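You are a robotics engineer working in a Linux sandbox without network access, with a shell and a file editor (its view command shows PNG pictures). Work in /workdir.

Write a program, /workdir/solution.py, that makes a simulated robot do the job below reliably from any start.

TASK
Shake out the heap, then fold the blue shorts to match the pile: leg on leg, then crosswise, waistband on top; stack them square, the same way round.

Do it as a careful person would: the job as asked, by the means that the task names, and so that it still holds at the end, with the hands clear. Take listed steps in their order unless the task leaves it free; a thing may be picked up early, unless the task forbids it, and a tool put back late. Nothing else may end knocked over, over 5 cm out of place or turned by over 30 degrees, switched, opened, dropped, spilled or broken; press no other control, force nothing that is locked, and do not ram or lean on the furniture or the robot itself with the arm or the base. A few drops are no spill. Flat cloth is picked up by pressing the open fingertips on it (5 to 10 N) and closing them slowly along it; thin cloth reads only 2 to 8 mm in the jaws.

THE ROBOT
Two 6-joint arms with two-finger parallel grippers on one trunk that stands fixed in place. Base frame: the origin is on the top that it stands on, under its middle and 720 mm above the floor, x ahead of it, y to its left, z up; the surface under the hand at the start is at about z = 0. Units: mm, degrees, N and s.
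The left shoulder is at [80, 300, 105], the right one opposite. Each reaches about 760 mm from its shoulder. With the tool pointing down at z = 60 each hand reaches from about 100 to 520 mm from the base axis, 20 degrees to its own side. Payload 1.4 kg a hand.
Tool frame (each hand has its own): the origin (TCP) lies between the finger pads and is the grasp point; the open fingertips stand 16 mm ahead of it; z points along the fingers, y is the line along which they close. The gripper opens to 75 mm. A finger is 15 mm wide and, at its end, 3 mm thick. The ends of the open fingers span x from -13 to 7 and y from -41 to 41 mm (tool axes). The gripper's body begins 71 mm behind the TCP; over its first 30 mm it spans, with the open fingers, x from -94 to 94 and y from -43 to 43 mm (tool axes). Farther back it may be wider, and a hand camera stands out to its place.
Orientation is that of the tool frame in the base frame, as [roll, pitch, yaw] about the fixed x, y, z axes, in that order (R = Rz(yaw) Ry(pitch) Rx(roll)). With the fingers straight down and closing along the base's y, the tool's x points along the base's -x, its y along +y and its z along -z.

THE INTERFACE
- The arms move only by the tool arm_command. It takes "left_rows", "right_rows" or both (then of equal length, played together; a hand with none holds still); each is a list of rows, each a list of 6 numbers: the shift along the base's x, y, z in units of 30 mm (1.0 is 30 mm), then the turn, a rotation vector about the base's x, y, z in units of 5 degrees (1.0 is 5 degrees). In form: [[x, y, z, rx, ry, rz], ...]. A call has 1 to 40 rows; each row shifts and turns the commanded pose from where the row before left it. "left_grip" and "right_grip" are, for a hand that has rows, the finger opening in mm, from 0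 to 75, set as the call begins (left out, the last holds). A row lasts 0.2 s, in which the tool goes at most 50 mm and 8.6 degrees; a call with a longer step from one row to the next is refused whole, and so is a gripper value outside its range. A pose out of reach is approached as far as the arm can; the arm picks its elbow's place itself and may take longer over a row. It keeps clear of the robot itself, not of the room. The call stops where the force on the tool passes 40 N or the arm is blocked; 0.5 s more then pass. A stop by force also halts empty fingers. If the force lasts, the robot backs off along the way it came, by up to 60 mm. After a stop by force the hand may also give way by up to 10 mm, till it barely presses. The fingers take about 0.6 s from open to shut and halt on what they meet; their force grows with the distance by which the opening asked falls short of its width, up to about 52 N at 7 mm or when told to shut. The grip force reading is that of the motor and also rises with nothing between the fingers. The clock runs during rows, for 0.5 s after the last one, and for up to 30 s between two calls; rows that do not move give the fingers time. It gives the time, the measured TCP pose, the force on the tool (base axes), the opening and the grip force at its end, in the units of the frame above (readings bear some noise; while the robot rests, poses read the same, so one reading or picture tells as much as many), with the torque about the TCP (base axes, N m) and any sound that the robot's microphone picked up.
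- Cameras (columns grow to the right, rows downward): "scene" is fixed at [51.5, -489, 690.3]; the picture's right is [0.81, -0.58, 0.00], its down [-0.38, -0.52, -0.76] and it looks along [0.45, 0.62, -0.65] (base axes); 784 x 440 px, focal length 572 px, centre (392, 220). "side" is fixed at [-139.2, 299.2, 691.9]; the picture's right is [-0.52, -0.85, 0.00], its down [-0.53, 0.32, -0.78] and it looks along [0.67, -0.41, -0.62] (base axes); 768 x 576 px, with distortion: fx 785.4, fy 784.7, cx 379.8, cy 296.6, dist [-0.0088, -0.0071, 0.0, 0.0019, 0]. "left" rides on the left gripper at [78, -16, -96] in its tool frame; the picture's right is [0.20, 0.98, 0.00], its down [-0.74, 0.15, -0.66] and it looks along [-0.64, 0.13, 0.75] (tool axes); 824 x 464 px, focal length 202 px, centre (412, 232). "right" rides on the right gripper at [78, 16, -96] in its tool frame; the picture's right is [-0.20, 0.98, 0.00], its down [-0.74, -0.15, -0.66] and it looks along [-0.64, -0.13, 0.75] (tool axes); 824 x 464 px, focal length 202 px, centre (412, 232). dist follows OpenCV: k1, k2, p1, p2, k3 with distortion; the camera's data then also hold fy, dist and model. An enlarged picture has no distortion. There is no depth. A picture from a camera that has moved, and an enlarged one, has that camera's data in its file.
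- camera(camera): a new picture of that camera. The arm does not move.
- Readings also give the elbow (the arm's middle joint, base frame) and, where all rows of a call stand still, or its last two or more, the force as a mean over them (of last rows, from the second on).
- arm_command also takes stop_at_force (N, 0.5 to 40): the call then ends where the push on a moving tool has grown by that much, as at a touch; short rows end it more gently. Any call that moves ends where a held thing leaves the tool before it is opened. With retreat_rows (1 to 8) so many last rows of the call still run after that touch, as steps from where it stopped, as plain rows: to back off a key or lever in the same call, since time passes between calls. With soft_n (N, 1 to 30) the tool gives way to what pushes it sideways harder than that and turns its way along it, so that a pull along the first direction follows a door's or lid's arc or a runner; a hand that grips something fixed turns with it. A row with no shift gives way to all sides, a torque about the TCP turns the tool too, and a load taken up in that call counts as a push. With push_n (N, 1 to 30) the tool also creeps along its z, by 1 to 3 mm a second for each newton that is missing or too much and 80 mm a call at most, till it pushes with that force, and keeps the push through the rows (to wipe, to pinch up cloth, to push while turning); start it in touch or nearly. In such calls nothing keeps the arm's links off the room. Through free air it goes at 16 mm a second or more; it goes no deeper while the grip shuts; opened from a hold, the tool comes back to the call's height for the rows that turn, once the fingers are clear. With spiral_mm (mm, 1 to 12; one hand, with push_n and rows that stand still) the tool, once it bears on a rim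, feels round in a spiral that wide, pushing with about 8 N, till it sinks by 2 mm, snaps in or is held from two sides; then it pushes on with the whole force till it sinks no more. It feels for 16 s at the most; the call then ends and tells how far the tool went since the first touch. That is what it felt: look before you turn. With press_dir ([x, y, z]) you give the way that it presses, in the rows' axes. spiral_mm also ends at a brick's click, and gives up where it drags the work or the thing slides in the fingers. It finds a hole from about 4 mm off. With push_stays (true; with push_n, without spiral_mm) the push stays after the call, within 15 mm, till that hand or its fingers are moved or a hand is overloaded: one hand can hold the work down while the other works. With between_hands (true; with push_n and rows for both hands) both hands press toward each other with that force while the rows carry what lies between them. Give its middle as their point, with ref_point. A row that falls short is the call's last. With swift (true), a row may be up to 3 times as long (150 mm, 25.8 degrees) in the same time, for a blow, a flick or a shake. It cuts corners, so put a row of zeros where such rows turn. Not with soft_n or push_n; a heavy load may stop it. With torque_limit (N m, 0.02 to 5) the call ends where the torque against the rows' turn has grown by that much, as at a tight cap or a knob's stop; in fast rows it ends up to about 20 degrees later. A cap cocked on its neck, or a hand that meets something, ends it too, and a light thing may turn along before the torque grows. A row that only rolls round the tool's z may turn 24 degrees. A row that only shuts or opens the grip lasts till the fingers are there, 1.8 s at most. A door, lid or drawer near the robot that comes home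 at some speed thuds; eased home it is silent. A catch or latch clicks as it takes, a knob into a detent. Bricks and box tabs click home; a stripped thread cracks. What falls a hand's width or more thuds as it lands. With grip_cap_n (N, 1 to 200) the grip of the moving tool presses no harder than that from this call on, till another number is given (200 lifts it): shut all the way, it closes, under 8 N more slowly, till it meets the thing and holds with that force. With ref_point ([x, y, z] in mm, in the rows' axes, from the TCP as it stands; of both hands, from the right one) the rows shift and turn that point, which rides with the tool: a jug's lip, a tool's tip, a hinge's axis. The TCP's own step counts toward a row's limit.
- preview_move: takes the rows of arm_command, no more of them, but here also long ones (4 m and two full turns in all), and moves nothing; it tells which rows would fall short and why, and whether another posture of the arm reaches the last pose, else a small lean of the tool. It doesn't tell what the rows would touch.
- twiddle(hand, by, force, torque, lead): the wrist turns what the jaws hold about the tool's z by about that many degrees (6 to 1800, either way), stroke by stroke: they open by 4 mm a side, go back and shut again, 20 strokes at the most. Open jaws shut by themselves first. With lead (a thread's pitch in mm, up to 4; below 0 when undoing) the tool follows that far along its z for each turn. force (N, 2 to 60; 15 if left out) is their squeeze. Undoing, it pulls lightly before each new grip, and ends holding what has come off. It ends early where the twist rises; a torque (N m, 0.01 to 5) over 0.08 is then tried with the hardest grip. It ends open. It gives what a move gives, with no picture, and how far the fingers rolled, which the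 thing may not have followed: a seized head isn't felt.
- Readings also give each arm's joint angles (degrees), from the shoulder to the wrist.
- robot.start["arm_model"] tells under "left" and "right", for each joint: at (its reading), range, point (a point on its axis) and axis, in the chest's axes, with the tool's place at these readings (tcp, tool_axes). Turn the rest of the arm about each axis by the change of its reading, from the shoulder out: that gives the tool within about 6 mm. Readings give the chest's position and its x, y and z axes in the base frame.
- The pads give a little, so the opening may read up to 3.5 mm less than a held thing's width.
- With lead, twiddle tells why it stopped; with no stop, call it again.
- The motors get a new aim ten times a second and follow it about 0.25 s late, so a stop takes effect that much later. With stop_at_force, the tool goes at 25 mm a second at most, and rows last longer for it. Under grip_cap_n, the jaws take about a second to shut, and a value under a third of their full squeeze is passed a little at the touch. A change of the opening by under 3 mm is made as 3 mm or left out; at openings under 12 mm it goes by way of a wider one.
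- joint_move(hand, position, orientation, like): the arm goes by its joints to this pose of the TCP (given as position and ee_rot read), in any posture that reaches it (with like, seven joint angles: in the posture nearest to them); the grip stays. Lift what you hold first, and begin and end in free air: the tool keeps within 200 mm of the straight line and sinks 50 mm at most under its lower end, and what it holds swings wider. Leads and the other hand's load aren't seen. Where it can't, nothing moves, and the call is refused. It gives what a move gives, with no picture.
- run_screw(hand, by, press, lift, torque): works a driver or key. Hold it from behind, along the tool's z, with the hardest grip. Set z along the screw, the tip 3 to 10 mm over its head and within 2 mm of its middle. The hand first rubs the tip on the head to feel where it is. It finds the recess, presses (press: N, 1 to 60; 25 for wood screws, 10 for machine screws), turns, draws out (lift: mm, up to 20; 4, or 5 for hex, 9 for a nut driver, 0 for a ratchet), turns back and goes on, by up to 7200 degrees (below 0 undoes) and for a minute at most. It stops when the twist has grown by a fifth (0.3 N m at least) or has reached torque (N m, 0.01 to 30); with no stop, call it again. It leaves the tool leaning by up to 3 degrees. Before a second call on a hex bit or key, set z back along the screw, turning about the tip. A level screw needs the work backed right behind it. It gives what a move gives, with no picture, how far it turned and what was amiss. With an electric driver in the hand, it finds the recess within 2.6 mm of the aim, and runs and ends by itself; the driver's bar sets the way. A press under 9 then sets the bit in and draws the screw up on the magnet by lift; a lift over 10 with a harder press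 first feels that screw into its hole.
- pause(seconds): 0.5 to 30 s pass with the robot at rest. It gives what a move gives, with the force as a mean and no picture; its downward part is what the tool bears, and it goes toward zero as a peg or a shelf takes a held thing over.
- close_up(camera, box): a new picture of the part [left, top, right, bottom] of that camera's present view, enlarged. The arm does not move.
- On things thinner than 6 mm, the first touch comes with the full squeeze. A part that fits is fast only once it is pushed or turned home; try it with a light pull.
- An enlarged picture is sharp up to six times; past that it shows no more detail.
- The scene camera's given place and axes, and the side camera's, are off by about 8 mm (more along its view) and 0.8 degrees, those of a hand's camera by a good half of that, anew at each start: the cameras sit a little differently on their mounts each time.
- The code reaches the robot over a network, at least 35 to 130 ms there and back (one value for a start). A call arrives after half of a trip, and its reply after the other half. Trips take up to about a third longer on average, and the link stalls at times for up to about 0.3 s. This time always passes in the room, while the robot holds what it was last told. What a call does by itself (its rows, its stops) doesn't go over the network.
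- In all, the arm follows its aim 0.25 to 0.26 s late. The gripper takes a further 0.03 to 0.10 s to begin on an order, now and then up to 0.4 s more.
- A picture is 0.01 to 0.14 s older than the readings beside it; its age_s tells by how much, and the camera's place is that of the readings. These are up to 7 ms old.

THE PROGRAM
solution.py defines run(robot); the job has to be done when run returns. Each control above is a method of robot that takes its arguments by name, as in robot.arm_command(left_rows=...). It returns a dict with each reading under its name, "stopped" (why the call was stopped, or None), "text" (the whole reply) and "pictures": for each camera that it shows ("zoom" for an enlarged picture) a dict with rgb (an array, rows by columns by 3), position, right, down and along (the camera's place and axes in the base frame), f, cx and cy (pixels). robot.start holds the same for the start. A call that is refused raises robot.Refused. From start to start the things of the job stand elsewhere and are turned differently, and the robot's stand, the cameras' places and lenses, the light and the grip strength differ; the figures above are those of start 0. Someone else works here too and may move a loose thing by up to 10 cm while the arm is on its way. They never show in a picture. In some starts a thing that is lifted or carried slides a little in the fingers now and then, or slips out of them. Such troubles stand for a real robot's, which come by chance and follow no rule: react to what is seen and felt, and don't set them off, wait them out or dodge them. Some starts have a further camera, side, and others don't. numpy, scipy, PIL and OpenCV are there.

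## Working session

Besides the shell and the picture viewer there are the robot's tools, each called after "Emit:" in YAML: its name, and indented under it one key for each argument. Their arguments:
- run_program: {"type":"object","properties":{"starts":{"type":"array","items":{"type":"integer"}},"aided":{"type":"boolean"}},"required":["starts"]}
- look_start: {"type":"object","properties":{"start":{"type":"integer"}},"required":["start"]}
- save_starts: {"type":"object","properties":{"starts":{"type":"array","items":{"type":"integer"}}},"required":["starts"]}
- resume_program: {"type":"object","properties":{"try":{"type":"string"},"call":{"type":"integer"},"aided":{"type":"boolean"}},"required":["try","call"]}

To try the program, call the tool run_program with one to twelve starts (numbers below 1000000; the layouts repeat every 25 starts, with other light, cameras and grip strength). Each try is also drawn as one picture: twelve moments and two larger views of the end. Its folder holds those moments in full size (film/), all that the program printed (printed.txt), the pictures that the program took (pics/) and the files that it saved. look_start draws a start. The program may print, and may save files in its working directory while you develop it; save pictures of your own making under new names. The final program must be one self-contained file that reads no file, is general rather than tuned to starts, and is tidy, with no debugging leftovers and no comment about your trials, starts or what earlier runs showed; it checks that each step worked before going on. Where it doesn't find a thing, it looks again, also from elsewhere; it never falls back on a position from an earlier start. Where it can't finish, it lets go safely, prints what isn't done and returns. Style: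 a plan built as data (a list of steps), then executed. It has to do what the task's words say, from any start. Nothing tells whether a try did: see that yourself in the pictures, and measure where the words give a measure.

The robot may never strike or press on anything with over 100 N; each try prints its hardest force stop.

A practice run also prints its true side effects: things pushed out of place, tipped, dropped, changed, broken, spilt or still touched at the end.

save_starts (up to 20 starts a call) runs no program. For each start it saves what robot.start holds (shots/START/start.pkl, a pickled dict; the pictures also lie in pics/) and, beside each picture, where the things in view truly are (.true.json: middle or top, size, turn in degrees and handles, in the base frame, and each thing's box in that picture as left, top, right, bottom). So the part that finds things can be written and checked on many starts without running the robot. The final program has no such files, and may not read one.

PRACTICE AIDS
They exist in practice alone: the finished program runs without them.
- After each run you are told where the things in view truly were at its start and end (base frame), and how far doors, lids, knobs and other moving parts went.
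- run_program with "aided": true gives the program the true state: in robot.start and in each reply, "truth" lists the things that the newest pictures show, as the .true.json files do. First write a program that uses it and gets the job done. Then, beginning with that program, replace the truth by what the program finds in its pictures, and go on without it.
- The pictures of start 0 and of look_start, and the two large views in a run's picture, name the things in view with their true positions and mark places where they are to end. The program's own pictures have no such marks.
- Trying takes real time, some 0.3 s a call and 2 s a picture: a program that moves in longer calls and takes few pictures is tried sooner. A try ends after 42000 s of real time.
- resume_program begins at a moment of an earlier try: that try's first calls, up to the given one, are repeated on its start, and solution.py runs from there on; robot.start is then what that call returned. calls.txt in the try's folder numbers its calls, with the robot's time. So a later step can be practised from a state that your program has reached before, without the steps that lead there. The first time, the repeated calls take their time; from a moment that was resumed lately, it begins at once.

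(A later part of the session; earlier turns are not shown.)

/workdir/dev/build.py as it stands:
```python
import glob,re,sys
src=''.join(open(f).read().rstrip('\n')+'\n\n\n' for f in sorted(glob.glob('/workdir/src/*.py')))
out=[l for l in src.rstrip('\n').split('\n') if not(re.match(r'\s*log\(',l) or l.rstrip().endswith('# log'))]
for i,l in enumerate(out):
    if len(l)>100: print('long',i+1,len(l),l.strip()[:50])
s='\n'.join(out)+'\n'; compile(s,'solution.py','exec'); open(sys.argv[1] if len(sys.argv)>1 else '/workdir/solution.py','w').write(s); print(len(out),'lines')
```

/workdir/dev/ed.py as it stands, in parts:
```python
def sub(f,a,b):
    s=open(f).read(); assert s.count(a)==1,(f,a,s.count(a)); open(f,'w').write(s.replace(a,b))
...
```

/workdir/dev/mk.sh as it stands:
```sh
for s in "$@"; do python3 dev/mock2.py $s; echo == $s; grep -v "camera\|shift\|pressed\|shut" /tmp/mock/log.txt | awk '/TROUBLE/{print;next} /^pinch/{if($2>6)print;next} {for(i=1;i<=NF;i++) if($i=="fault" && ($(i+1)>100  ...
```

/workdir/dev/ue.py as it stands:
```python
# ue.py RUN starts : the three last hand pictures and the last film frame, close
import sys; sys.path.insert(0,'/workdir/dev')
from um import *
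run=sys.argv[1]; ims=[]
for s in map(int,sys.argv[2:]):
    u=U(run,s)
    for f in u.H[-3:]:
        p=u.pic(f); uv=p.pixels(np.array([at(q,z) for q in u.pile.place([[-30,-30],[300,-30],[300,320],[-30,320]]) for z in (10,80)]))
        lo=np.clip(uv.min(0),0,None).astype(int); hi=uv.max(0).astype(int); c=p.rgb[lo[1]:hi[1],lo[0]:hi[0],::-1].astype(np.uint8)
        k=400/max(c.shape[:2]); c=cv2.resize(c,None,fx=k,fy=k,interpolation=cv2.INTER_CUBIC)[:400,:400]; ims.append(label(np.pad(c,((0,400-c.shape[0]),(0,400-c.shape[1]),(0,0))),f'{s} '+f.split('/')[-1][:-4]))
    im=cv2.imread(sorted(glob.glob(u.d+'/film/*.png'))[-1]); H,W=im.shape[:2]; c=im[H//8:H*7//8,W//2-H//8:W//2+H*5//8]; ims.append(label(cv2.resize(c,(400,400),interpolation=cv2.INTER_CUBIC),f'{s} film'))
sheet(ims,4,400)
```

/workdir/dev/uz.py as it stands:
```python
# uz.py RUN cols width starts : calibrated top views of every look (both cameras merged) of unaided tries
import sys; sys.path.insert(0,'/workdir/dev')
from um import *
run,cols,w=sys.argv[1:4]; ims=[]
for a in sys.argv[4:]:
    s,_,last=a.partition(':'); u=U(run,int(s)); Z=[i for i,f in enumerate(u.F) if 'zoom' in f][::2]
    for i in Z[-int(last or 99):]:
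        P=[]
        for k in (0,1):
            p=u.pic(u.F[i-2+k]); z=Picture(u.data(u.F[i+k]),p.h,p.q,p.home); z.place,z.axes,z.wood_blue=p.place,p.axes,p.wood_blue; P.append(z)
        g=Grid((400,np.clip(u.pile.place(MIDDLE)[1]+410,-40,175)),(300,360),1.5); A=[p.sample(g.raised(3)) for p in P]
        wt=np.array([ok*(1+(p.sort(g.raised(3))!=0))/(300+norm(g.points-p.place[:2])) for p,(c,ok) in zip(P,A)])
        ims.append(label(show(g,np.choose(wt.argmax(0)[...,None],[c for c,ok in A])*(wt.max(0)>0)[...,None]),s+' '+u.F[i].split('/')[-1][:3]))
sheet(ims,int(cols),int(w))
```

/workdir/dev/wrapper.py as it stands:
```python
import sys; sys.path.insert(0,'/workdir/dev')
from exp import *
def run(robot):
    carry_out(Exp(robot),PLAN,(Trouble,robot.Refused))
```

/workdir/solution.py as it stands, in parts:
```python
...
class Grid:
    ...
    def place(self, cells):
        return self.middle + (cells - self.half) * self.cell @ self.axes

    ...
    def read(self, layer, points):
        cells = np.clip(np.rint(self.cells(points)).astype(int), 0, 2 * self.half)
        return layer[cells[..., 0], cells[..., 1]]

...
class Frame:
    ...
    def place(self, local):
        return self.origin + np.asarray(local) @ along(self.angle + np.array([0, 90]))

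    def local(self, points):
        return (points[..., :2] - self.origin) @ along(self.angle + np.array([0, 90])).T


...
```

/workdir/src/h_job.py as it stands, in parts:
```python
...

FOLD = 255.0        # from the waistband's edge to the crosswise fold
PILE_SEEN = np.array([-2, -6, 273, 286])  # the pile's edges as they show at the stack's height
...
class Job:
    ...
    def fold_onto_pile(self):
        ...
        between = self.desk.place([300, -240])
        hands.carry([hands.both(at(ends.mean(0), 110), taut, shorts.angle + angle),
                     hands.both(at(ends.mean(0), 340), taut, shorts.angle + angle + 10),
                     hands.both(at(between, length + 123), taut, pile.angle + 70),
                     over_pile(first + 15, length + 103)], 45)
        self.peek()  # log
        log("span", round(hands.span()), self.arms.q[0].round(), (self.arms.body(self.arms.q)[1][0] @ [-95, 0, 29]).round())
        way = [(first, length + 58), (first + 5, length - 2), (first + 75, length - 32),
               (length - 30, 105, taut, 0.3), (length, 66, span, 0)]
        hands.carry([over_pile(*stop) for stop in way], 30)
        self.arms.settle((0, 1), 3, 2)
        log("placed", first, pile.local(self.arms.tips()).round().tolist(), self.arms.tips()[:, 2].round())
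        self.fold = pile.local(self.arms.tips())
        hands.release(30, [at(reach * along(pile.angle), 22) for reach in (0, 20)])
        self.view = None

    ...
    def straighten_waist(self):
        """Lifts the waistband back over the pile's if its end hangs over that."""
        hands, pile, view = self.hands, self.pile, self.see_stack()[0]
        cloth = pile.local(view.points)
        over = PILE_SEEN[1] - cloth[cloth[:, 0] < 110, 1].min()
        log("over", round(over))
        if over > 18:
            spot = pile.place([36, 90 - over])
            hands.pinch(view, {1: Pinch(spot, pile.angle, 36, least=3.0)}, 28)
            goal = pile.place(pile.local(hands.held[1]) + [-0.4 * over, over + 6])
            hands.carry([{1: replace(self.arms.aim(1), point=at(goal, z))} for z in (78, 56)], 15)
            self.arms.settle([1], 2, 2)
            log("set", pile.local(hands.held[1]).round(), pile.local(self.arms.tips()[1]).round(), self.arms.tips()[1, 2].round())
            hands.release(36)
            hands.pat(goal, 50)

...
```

View /workdir/view/a.jpg

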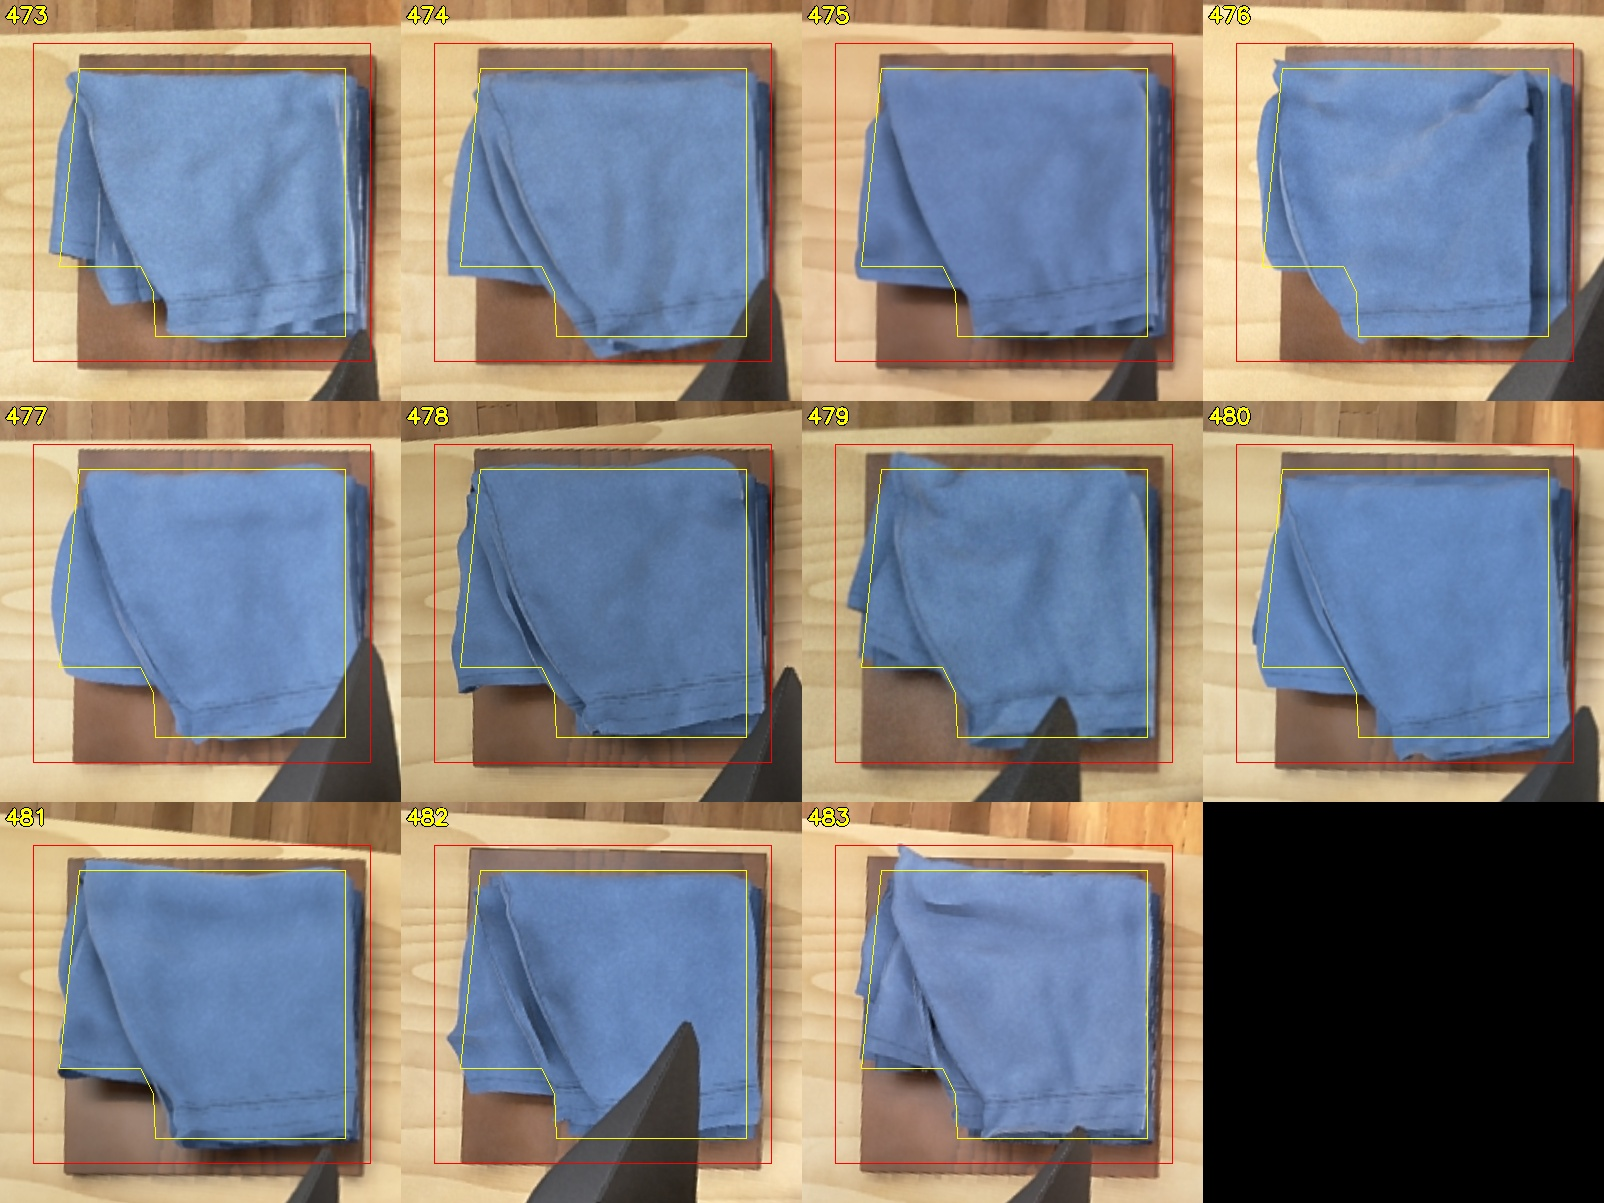

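```bash
cd /workdir; head -5 runs/061_start483/calls.txt | cut -c1-200; tail -75 runs/061_start483/calls.txt | cut -c1-130; grep -h -E "thick|grips|placed|edges" $(ls -d runs/05[0-2]_* runs/04[5-9]_* 2>/dev/null | sed 's/$/\/printed.txt/') | tail -60 | cut -c1-120
```

```text
1 3.5 s arm_command
2 4.2 s arm_command
3 4.2 s camera
4 4.3 s camera
5 6.7 s arm_command
83 131.0 s arm_command
84 131.8 s arm_command
85 131.8 s camera
86 131.9 s camera
87 132.6 s close_up
88 132.6 s close_up
89 136.2 s arm_command
90 136.2 s camera
91 136.3 s camera
92 137.5 s arm_command
93 138.3 s arm_command
94 139.8 s arm_command
95 143.9 s arm_command
96 145.2 s arm_command
97 145.9 s arm_command
98 147.3 s arm_command
99 151.4 s arm_command
100 153.6 s arm_command
101 160.0 s arm_command
102 160.9 s arm_command
103 163.3 s arm_command
104 166.9 s arm_command
105 167.7 s arm_command
106 167.7 s camera
107 167.8 s camera
108 168.4 s close_up
109 168.4 s close_up
110 168.5 s camera
111 172.2 s arm_command
112 172.2 s camera
113 172.3 s camera
114 173.7 s arm_command
115 174.6 s arm_command
116 175.3 s arm_command
117 177.0 s arm_command
118 180.2 s arm_command
119 181.5 s arm_command
120 182.3 s arm_command
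121 183.4 s arm_command
122 190.3 s arm_command
123 196.2 s arm_command
124 197.0 s arm_command
125 197.8 s arm_command
126 198.8 s arm_command
127 201.2 s arm_command
128 205.0 s arm_command
129 205.7 s arm_command
130 205.8 s camera
131 205.8 s camera
132 209.0 s arm_command
133 209.7 s arm_command
134 209.8 s camera
135 212.4 s arm_command
136 213.2 s arm_command
137 213.2 s camera
138 213.3 s camera
139 216.2 s arm_command
140 216.9 s arm_command
141 217.0 s camera
142 220.9 s arm_command
143 223.3 s arm_command
144 224.7 s arm_command
145 226.5 s arm_command
146 228.9 s arm_command
147 230.3 s arm_command
148 232.3 s arm_command
149 234.7 s arm_command
150 236.1 s arm_command
151 239.0 s arm_command
152 239.7 s arm_command
153 239.8 s camera
154 239.8 s camera
155 242.7 s arm_command
156 243.4 s arm_command
157 243.5 s cameragrep: runs/052_start13/printed.txt: No such file or directory
```

```bash
cd /workdir; cat > /tmp/e.py <<'E'
import sys; sys.path.insert(0,'/workdir/dev')
from ed import sub
f='src/h_job.py'
import os
try:
    sub('h_job.py','FOLD = 255.0 ','FOLD = 251.0 '); f='h_job.py'
except Exception as e:
    print('retry',e); sub(f,'FOLD = 255.0 ','FOLD = 251.0 ')
sub(f,'(length - 30, 105, taut, 0.3), (length, 66, span, 0)]','(length - 26, 105, taut, 0.3), (length + 4, 66, span, 0)]')
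sub(f,'''            goal = pile.place(pile.local(hands.held[1]) + [-0.4 * over, over + 6])
''','''            # It swings toward the robot as it goes, as far as the pile's near edge leaves room.
            ahead = np.clip(-14 - cloth[:, 0].min(), -0.4 * over, 6)
            goal = pile.place(pile.local(hands.held[1]) + [ahead, over + 6])
''')
E
cat dev/ed.py; python3 /tmp/e.py; python3 dev/build.py; diff solution.py old/solution_057.py; cp solution.py /tmp/sol062.py; cp dev/wrapper.py solution.py; timeout 200 sh dev/mk.sh 0 7 | tail -8; python3 dev/build.py; cmp solution.py /tmp/sol062.py && echo rebuilt; python3 -c "import ast;ast.parse(open('solution.py').read())"
```

```text
def sub(f,a,b):
    s=open(f).read(); assert s.count(a)==1,(f,a,s.count(a)); open(f,'w').write(s.replace(a,b))
def between(f,a,b,new):
    s=open(f).read(); i=s.index(a); j=s.index(b,i) if b else len(s); open(f,'w').write(s[:i]+new+s[j:])
retry [Errno 2] No such file or directory: 'h_job.py'
1541 lines
1110c1110
< FOLD = 251.0        # from the waistband's edge to the crosswise fold
---
> FOLD = 255.0        # from the waistband's edge to the crosswise fold
1425c1425
<                (length - 26, 105, taut, 0.3), (length + 4, 66, span, 0)]
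---
>                (length - 30, 105, taut, 0.3), (length, 66, span, 0)]
1447,1449c1447
<             # It swings toward the robot as it goes, as far as the pile's near edge leaves room.
<             ahead = np.clip(-14 - cloth[:, 0].min(), -0.4 * over, 6)
<             goal = pile.place(pile.local(hands.held[1]) + [ahead, over + 6])
---
>             goal = pile.place(pile.local(hands.held[1]) + [-0.4 * over, over + 6])
The shorts lie folded on the pile.
== 0
pinch 12.9 [[-30.0, 41.0, 73.0, 52.0, -7.0, -27.0], [69.0, 23.0, 107.0, 31.0, 34.0, 58.0]] {0: (array([469.,  72.,   0.]), 0, -1), 1: (array([274.,  57.,   0.]), 0, 5)}
The shorts lie folded on the pile.
== 7
pinch 14.6 [[-39.0, 39.0, 77.0, 48.0, -12.0, -35.0], [65.0, 13.0, 117.0, 37.0, 24.0, 60.0]] {0: (array([433.,  10.,   0.]), 0, -2), 1: (array([240.,  -4.,   0.]), 0, 2)}
1541 lines
rebuilt
```

```bash
cd /workdir; cp solution.py old/solution_062.py; cp -r src old/src_062; head -30 solution.py; grep -c "log(" solution.py; grep -n -E "open\(|pickle|truth" solution.py
```

```text
"""Shake out a heap of shorts, fold them like those on the pile and stack them there.

Lengths are in mm and angles in degrees, in the robot's base frame. Hands are numbered:
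0 is the left one and 1 the right one.
"""
import itertools
import re
from dataclasses import dataclass, replace

import cv2
import numpy as np
from scipy.spatial.distance import cdist
from scipy.spatial.transform import Rotation

HANDS = ("left", "right")
UP = np.array([0.0, 0.0, 1.0])


class Trouble(Exception):
    """A step did not work."""


def unit(v):
    v = np.asarray(v, float)
    return v / np.maximum(np.linalg.norm(v, axis=-1, keepdims=True), 1e-9)


def norm(v):
    return np.linalg.norm(v, axis=-1)

6
```

Emit:
run_program:
  starts: [484,485,486,487,488,489,490,491,492,493,494,495]

```text
start 484: the program ran to its end; ended at 392 s after 241 calls; force stops 0; side effects: none; picture: runs/064_start484/film.png
truly, at the start (base frame, mm): blue shorts middle [402.0, 141.0, 34.0], its own corners (two of the hem, then the upper outer ends) [[440.0, 114.0, 1.0], [484.0, 236.0, 1.0], [388.0, 277.0, 5.0], [305.0, 152.0, 2.0]], the middle of its top edge [414.0, 219.0, 1.0], 18% lying open; folded shorts middle [449.0, -299.0, 34.0], turned 91.0 degrees; folded shorts middle [469.0, -296.0, 18.0], turned 88.0 degrees; clothes board middle [453.0, -303.0, 5.0], turned 90.0 degrees
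truly, at the end (base frame, mm): blue shorts middle [476.0, -330.0, 58.0], its own corners (two of the hem, then the upper outer ends) [[543.0, -390.0, 49.0], [462.0, -148.0, 56.0], [335.0, -316.0, 50.0], [303.0, -389.0, 71.0]], the middle of its top edge [382.0, -461.0, 66.0], 28% lying open; folded shorts middle [449.0, -299.0, 34.0], turned 91.0 degrees; folded shorts middle [469.0, -296.0, 18.0], turned 88.0 degrees; clothes board middle [453.0, -303.0, 5.0], turned 90.0 degrees
Could not spread the shorts by their waistband: the jaws did not catch all of the cloth.
Could not spread the shorts by their waistband: a leg lies doubled over.
Could not have the stack square: an edge of the shorts lies 29 mm from the pile's.
Not done: have the stack square.

start 485: the program ran to its end; ended at 264 s after 158 calls; force stops 0; side effects: none; picture: runs/064_start485/film.png
truly, at the start (base frame, mm): blue shorts middle [437.0, 148.0, 34.0], its own corners (two of the hem, then the upper outer ends) [[476.0, 123.0, 1.0], [512.0, 248.0, 1.0], [414.0, 283.0, 5.0], [339.0, 153.0, 2.0]], the middle of its top edge [443.0, 226.0, 1.0], 18% lying open; folded shorts middle [450.0, -295.0, 34.0], turned 93.0 degrees; folded shorts middle [469.0, -293.0, 18.0], turned 90.0 degrees; clothes board middle [454.0, -298.0, 5.0], turned 92.0 degrees
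truly, at the end (base frame, mm): blue shorts middle [459.0, -310.0, 53.0], its own corners (two of the hem, then the upper outer ends) [[384.0, -141.0, 40.0], [407.0, -181.0, 44.0], [331.0, -281.0, 69.0], [328.0, -273.0, 57.0]], the middle of its top edge [334.0, -444.0, 50.0], 28% lying open; table gas stove middle [80.0, -720.0, 50.0], turned -90.0 degrees; folded shorts middle [450.0, -295.0, 34.0], turned 93.0 degrees; folded shorts middle [469.0, -293.0, 18.0], turned 90.0 degrees; clothes board middle [454.0, -298.0, 5.0], turned 92.0 degrees; clay pot middle [450.0, -780.0, 43.0], turned 90.0 degrees
The shorts lie folded on the pile.

start 486: the program ran to its end; ended at 294 s after 179 calls; force stops 0; side effects: none; picture: runs/064_start486/film.png
truly, at the start (base frame, mm): blue shorts middle [462.0, 167.0, 34.0], its own corners (two of the hem, then the upper outer ends) [[508.0, 167.0, 1.0], [471.0, 292.0, 1.0], [369.0, 267.0, 5.0], [377.0, 117.0, 2.0]], the middle of its top edge [425.0, 236.0, 1.0], 18% lying open; folded shorts middle [388.0, -271.0, 34.0], turned 94.0 degrees; folded shorts middle [407.0, -270.0, 18.0], turned 91.0 degrees; clothes board middle [393.0, -274.0, 5.0], turned 93.0 degrees; clay pot middle [400.0, -730.0, 43.0], turned 90.0 degrees
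truly, at the end (base frame, mm): blue shorts middle [395.0, -292.0, 52.0], its own corners (two of the hem, then the upper outer ends) [[280.0, -163.0, 48.0], [334.0, -130.0, 44.0], [248.0, -274.0, 58.0], [284.0, -251.0, 43.0]], the middle of its top edge [272.0, -422.0, 48.0], 29% lying open; clay pot middle [400.0, -730.0, 43.0], turned 90.0 degrees; folded shorts middle [389.0, -271.0, 34.0], turned 94.0 degrees; folded shorts middle [407.0, -270.0, 18.0], turned 91.0 degrees; table gas stove middle [30.0, -670.0, 50.0], turned -90.0 degrees; clothes board middle [393.0, -274.0, 5.0], turned 93.0 degrees
The shorts lie folded on the pile.

start 487: the program ran to its end; ended at 392 s after 248 calls; force stops 0; side effects: none; picture: runs/064_start487/film.png
truly, at the start (base frame, mm): blue shorts middle [421.0, 96.0, 34.0], its own corners (two of the hem, then the upper outer ends) [[467.0, 92.0, 1.0], [442.0, 219.0, 1.0], [338.0, 205.0, 5.0], [332.0, 55.0, 2.0]], the middle of its top edge [391.0, 168.0, 1.0], 18% lying open; folded shorts middle [447.0, -342.0, 34.0], turned 94.0 degrees; folded shorts middle [465.0, -340.0, 18.0], turned 91.0 degrees; clothes board middle [451.0, -345.0, 5.0], turned 92.0 degrees
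truly, at the end (base frame, mm): blue shorts middle [458.0, -356.0, 53.0], its own corners (two of the hem, then the upper outer ends) [[351.0, -214.0, 53.0], [436.0, -233.0, 44.0], [332.0, -322.0, 81.0], [328.0, -329.0, 55.0]], the middle of its top edge [336.0, -491.0, 55.0], 29% lying open; folded shorts middle [447.0, -342.0, 34.0], turned 94.0 degrees; folded shorts middle [466.0, -341.0, 18.0], turned 91.0 degrees; clothes board middle [451.0, -345.0, 5.0], turned 92.0 degrees; table gas stove middle [80.0, -720.0, 50.0], turned -90.0 degrees; clay pot middle [450.0, -780.0, 43.0], turned 90.0 degrees
Could not fold leg on leg: the arms were stopped (stopped in row 2 (right hand): the arm was blocked; the commanded pose is now the measured one).
The shorts lie folded on the pile.

start 488: the program ran to its end; ended at 436 s after 243 calls; force stops 0; side effects: none; picture: runs/064_start488/film.png
truly, at the start (base frame, mm): blue shorts middle [255.0, 246.0, 34.0], its own corners (two of the hem, then the upper outer ends) [[297.0, 265.0, 1.0], [210.0, 362.0, 1.0], [129.0, 297.0, 5.0], [199.0, 165.0, 2.0]], the middle of its top edge [192.0, 292.0, 1.0], 18% lying open; folded shorts middle [510.0, -101.0, 34.0], turned 138.0 degrees; folded shorts middle [522.0, -87.0, 18.0], turned 136.0 degrees; clothes board middle [515.0, -100.0, 5.0], turned 137.0 degrees; table gas stove middle [566.0, -665.0, 50.0], turned -45.0 degrees
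truly, at the end (base frame, mm): blue shorts middle [278.0, 210.0, 16.0], its own corners (two of the hem, then the upper outer ends) [[433.0, 119.0, 7.0], [256.0, 462.0, -6.0], [283.0, 200.0, 10.0], [156.0, -47.0, 14.0]], the middle of its top edge [294.0, 70.0, 26.0], 40% lying open; folded shorts middle [510.0, -101.0, 34.0], turned 138.0 degrees; folded shorts middle [522.0, -87.0, 18.0], turned 136.0 degrees
truly, parts that move: table gas stove knob turns from 0 (shut) to 150 (open) degrees: 0 at the start, 0 to 0 on the way, 0 at the end
Could not spread the shorts by their waistband: the hands held only a part of the waistband.
Could not spread the shorts by their waistband: the hands held only a part of the waistband.
Could not spread the shorts by their waistband: the hands held only a part of the waistband.
Could not spread the shorts by their waistband: the hands held only a part of the waistband.
Could not spread the shorts by their waistband: the hands held only a part of the waistband.
Could not spread the shorts by their waistband: the hands held only a part of the waistband.
Could not spread the shorts by their waistband: the hands held only a part of the waistband.
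Could not spread the shorts by their waistband: the hands did not hold the waistband.
Could not spread the shorts by their waistband: the waistband does not show.
Could not spread the shorts by their waistband: the waistband does not show.
Not done: spread the shorts by their waistband; lay the legs side by side; fold leg on leg; see where the pile is; fold crosswise onto the pile; lay the waistband on the pile's; lay the legs' side on the pile's; smooth the shorts; have the stack square.

start 489: the program ran to its end; ended at 238 s after 140 calls; force stops 0; side effects: none; picture: runs/064_start489/film.png
truly, at the start (base frame, mm): blue shorts middle [396.0, 134.0, 34.0], its own corners (two of the hem, then the upper outer ends) [[442.0, 141.0, 1.0], [385.0, 258.0, 1.0], [289.0, 218.0, 5.0], [320.0, 72.0, 2.0]], the middle of its top edge [348.0, 196.0, 1.0], 18% lying open; folded shorts middle [346.0, -314.0, 34.0], turned 92.0 degrees; folded shorts middle [365.0, -311.0, 18.0], turned 89.0 degrees; clothes board middle [350.0, -318.0, 5.0], turned 90.0 degrees
truly, at the end (base frame, mm): blue shorts middle [346.0, -327.0, 54.0], its own corners (two of the hem, then the upper outer ends) [[272.0, -173.0, 30.0], [322.0, -197.0, 44.0], [211.0, -301.0, 79.0], [219.0, -285.0, 44.0]], the middle of its top edge [213.0, -459.0, 50.0], 30% lying open; folded shorts middle [346.0, -314.0, 34.0], turned 92.0 degrees; folded shorts middle [365.0, -311.0, 18.0], turned 89.0 degrees; clothes board middle [350.0, -318.0, 5.0], turned 90.0 degrees; clay pot middle [350.0, -780.0, 43.0], turned 90.0 degrees
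The shorts lie folded on the pile.

start 490: the program ran to its end; ended at 346 s after 212 calls; force stops 0; side effects: none; picture: runs/064_start490/film.png
truly, at the start (base frame, mm): blue shorts middle [388.0, 185.0, 34.0], its own corners (two of the hem, then the upper outer ends) [[435.0, 182.0, 1.0], [406.0, 309.0, 1.0], [304.0, 292.0, 5.0], [300.0, 142.0, 2.0]], the middle of its top edge [357.0, 257.0, 1.0], 18% lying open; folded shorts middle [334.0, -343.0, 34.0], turned 92.0 degrees; folded shorts middle [354.0, -340.0, 18.0], turned 89.0 degrees; clothes board middle [339.0, -347.0, 5.0], turned 90.0 degrees
truly, at the end (base frame, mm): blue shorts middle [340.0, -358.0, 53.0], its own corners (two of the hem, then the upper outer ends) [[245.0, -206.0, 49.0], [319.0, -192.0, 49.0], [192.0, -338.0, 54.0], [214.0, -305.0, 59.0]], the middle of its top edge [207.0, -487.0, 44.0], 29% lying open; folded shorts middle [335.0, -343.0, 34.0], turned 92.0 degrees; folded shorts middle [354.0, -340.0, 18.0], turned 89.0 degrees; clothes board middle [339.0, -347.0, 5.0], turned 90.0 degrees; clay pot middle [350.0, -780.0, 43.0], turned 90.0 degrees
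Could not spread the shorts by their waistband: the jaws did not catch all of the cloth.
Could not spread the shorts by their waistband: a leg lies doubled over.
The shorts lie folded on the pile.

start 491: the program ran to its end; ended at 287 s after 184 calls; force stops 0; side effects: none; picture: runs/064_start491/film.png
truly, at the start (base frame, mm): blue shorts middle [384.0, 216.0, 34.0], its own corners (two of the hem, then the upper outer ends) [[428.0, 201.0, 1.0], [433.0, 331.0, 1.0], [329.0, 340.0, 5.0], [288.0, 196.0, 2.0]], the middle of its top edge [371.0, 293.0, 1.0], 18% lying open; folded shorts middle [394.0, -256.0, 34.0], turned 95.0 degrees; folded shorts middle [413.0, -255.0, 18.0], turned 92.0 degrees; clothes board middle [399.0, -259.0, 5.0], turned 93.0 degrees; clay pot middle [400.0, -730.0, 43.0], turned 90.0 degrees
truly, at the end (base frame, mm): blue shorts middle [398.0, -270.0, 53.0], its own corners (two of the hem, then the upper outer ends) [[287.0, -123.0, 36.0], [351.0, -156.0, 44.0], [265.0, -246.0, 84.0], [263.0, -239.0, 47.0]], the middle of its top edge [276.0, -409.0, 57.0], 29% lying open; clay pot middle [400.0, -730.0, 43.0], turned 90.0 degrees; table gas stove middle [30.0, -670.0, 50.0], turned -90.0 degrees; folded shorts middle [395.0, -256.0, 34.0], turned 94.0 degrees; folded shorts middle [413.0, -255.0, 18.0], turned 92.0 degrees
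truly, parts that move: table gas stove cartridge cover turns from 0 (shut) to 110 (open) degrees: -0 at the start, -0 to -0 on the way, -0 at the end
The shorts lie folded on the pile.

start 492: the program ran to its end; ended at 339 s after 216 calls; force stops 0; side effects: none; picture: runs/064_start492/film.png
truly, at the start (base frame, mm): blue shorts middle [395.0, 225.0, 34.0], its own corners (two of the hem, then the upper outer ends) [[438.0, 207.0, 1.0], [449.0, 337.0, 1.0], [346.0, 352.0, 5.0], [298.0, 210.0, 2.0]], the middle of its top edge [386.0, 302.0, 1.0], 18% lying open; folded shorts middle [387.0, -245.0, 34.0], turned 88.0 degrees; folded shorts middle [408.0, -246.0, 18.0], turned 85.0 degrees; clothes board middle [391.0, -248.0, 5.0], turned 87.0 degrees; clay pot middle [400.0, -730.0, 43.0], turned 90.0 degrees
truly, at the end (base frame, mm): blue shorts middle [383.0, -265.0, 52.0], its own corners (two of the hem, then the upper outer ends) [[290.0, -110.0, 16.0], [337.0, -117.0, 43.0], [234.0, -252.0, 67.0], [266.0, -220.0, 51.0]], the middle of its top edge [256.0, -397.0, 49.0], 30% lying open; clay pot middle [400.0, -730.0, 43.0], turned 90.0 degrees; table gas stove middle [30.0, -670.0, 50.0], turned -90.0 degrees; folded shorts middle [388.0, -245.0, 34.0], turned 88.0 degrees; folded shorts middle [408.0, -246.0, 18.0], turned 85.0 degrees
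truly, parts that move: table gas stove cartridge cover turns from 0 (shut) to 110 (open) degrees: -0 at the start, -0 to -0 on the way, -0 at the end
The shorts lie folded on the pile.

start 493: the program ran to its end; ended at 238 s after 140 calls; force stops 0; side effects: none; picture: runs/064_start493/film.png
truly, at the start (base frame, mm): blue shorts middle [425.0, 208.0, 34.0], its own corners (two of the hem, then the upper outer ends) [[471.0, 199.0, 1.0], [456.0, 328.0, 1.0], [352.0, 322.0, 5.0], [333.0, 174.0, 2.0]], the middle of its top edge [401.0, 282.0, 1.0], 18% lying open; folded shorts middle [349.0, -272.0, 34.0], turned 94.0 degrees; folded shorts middle [368.0, -271.0, 18.0], turned 91.0 degrees; clothes board middle [353.0, -276.0, 5.0], turned 93.0 degrees; clay pot middle [350.0, -680.0, 43.0], turned 90.0 degrees
truly, at the end (base frame, mm): blue shorts middle [353.0, -295.0, 53.0], its own corners (two of the hem, then the upper outer ends) [[247.0, -150.0, 35.0], [301.0, -161.0, 44.0], [222.0, -273.0, 64.0], [238.0, -261.0, 43.0]], the middle of its top edge [229.0, -427.0, 49.0], 28% lying open; clay pot middle [350.0, -680.0, 43.0], turned 90.0 degrees; folded shorts middle [349.0, -272.0, 34.0], turned 94.0 degrees; folded shorts middle [368.0, -271.0, 18.0], turned 91.0 degrees; table gas stove middle [-20.0, -620.0, 50.0], turned -90.0 degrees; clothes board middle [354.0, -276.0, 5.0], turned 93.0 degrees
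truly, parts that move: table gas stove cartridge cover turns from 0 (shut) to 110 (open) degrees: -0 at the start, -0 to -0 on the way, -0 at the end
The shorts lie folded on the pile.

start 494: the program ran to its end; ended at 383 s after 236 calls; force stops 0; side effects: none; picture: runs/064_start494/film.png
truly, at the start (base frame, mm): blue shorts middle [337.0, 128.0, 34.0], its own corners (two of the hem, then the upper outer ends) [[374.0, 100.0, 1.0], [417.0, 223.0, 1.0], [321.0, 263.0, 5.0], [239.0, 137.0, 2.0]], the middle of its top edge [347.0, 205.0, 1.0], 18% lying open; folded shorts middle [338.0, -340.0, 34.0], turned 87.0 degrees; folded shorts middle [358.0, -343.0, 18.0], turned 84.0 degrees; clothes board middle [341.0, -344.0, 5.0], turned 86.0 degrees
truly, at the end (base frame, mm): blue shorts middle [339.0, -368.0, 57.0], its own corners (two of the hem, then the upper outer ends) [[317.0, -248.0, 44.0], [358.0, -277.0, 43.0], [197.0, -313.0, 63.0], [204.0, -317.0, 60.0]], the middle of its top edge [208.0, -478.0, 59.0], 25% lying open; folded shorts middle [339.0, -341.0, 34.0], turned 86.0 degrees; folded shorts middle [359.0, -344.0, 18.0], turned 84.0 degrees; clothes board middle [342.0, -344.0, 5.0], turned 86.0 degrees; clay pot middle [350.0, -780.0, 43.0], turned 90.0 degrees
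Could not spread the shorts by their waistband: a leg lies doubled over.
Could not lay the legs' side on the pile's: the jaws did not catch all of the cloth.
Could not lay the legs' side on the pile's: the jaws did not catch all of the cloth.
The shorts lie folded on the pile.

start 495: the program ran to its end; ended at 278 s after 180 calls; force stops 0; side effects: none; picture: runs/064_start495/film.png
truly, at the start (base frame, mm): blue shorts middle [472.0, 200.0, 34.0], its own corners (two of the hem, then the upper outer ends) [[517.0, 189.0, 1.0], [510.0, 319.0, 1.0], [406.0, 319.0, 5.0], [378.0, 172.0, 2.0]], the middle of its top edge [452.0, 276.0, 1.0], 18% lying open; folded shorts middle [394.0, -249.0, 34.0], turned 89.0 degrees; folded shorts middle [414.0, -249.0, 18.0], turned 87.0 degrees; clothes board middle [398.0, -253.0, 5.0], turned 88.0 degrees; clay pot middle [400.0, -730.0, 43.0], turned 90.0 degrees
truly, at the end (base frame, mm): blue shorts middle [393.0, -272.0, 54.0], its own corners (two of the hem, then the upper outer ends) [[312.0, -141.0, 43.0], [371.0, -145.0, 44.0], [257.0, -256.0, 65.0], [293.0, -237.0, 48.0]], the middle of its top edge [267.0, -397.0, 46.0], 27% lying open; clay pot middle [400.0, -730.0, 43.0], turned 90.0 degrees; table gas stove middle [30.0, -670.0, 50.0], turned -90.0 degrees; folded shorts middle [394.0, -249.0, 34.0], turned 89.0 degrees; folded shorts middle [414.0, -249.0, 18.0], turned 87.0 degrees
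truly, parts that move: table gas stove cartridge cover turns from 0 (shut) to 110 (open) degrees: -0 at the start, -0 to -0 on the way, -0 at the end
The shorts lie folded on the pile.
```

```bash
cd /workdir; cmp solution.py old/solution_062.py && echo same062; time python3 dev/um.py 064
```

```text
same062
484 near,right,far,left [-12. -35. 288. 297.] size [300. 332.] pile [ 450. -300.]
485 near,right,far,left [ -4.  -9. 276. 301.] size [280. 310.] pile [ 450. -292.]
486 near,right,far,left [ -8. -15. 268. 289.] size [276. 304.] pile [ 390. -271.]
487 near,right,far,left [ -8. -17. 280. 285.] size [288. 302.] pile [ 448. -338.]
488 near,right,far,left [-10.  -5. 262. 293.] size [272. 298.] pile [ 515. -105.]
489 near,right,far,left [-12.  -7. 268. 297.] size [280. 304.] pile [ 350. -311.]
490 near,right,far,left [ -6. -13. 272. 301.] size [278. 314.] pile [ 337. -340.]
491 near,right,far,left [ -8.  -5. 272. 293.] size [280. 298.] pile [ 396. -255.]
492 near,right,far,left [-16. -25. 264. 289.] size [280. 314.] pile [ 390. -243.]
493 near,right,far,left [ -8.  -7. 270. 293.] size [278. 300.] pile [ 353. -278.]
494 near,right,far,left [-12. -11. 270. 285.] size [282. 296.] pile [ 343. -345.]
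495 near,right,far,left [ -8. -11. 264. 283.] size [272. 294.] pile [ 398. -255.]
real	0m25.709s
user	0m41.796s
sys	0m4.777s
```

View /workdir/view/a.jpg

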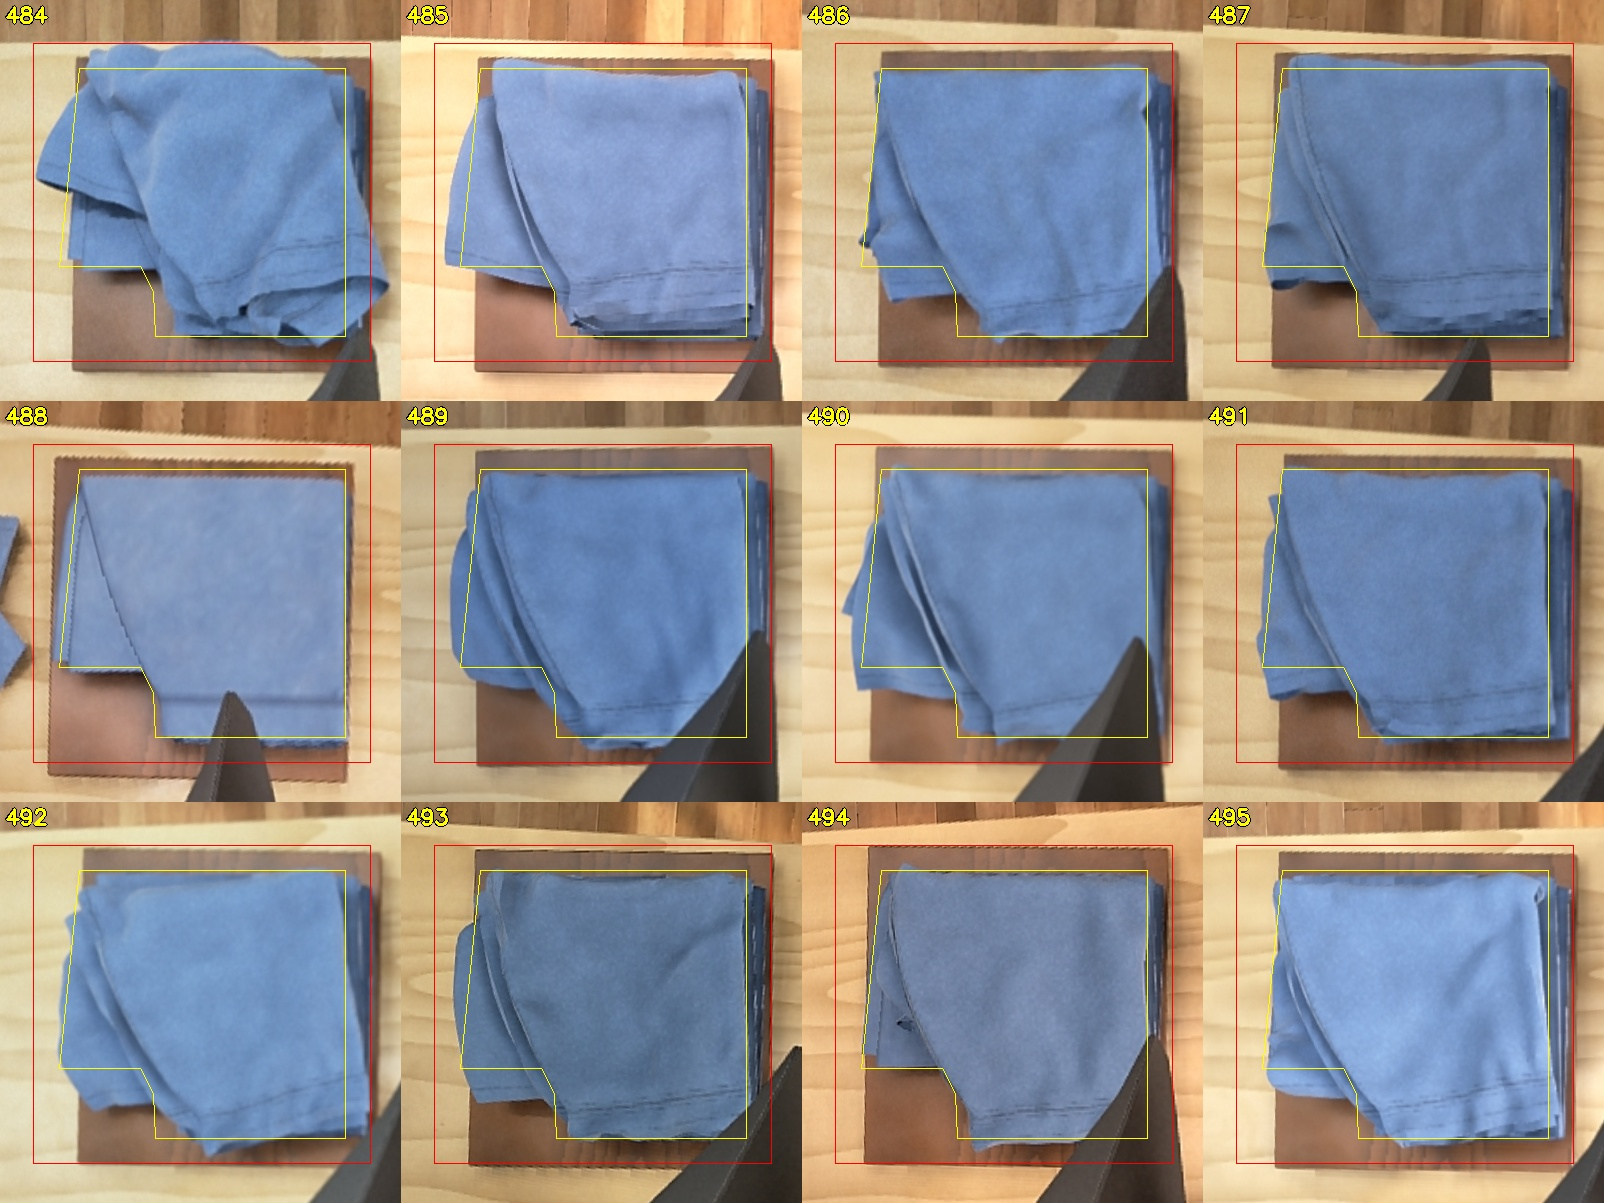

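```bash
cd /workdir; python3 dev/ue.py 064 494 492 484 486; cp view/a.jpg view/b.jpg; python3 dev/uz.py 064 4 400 484:4 494:4 487:4
```

```text
(no output)
```

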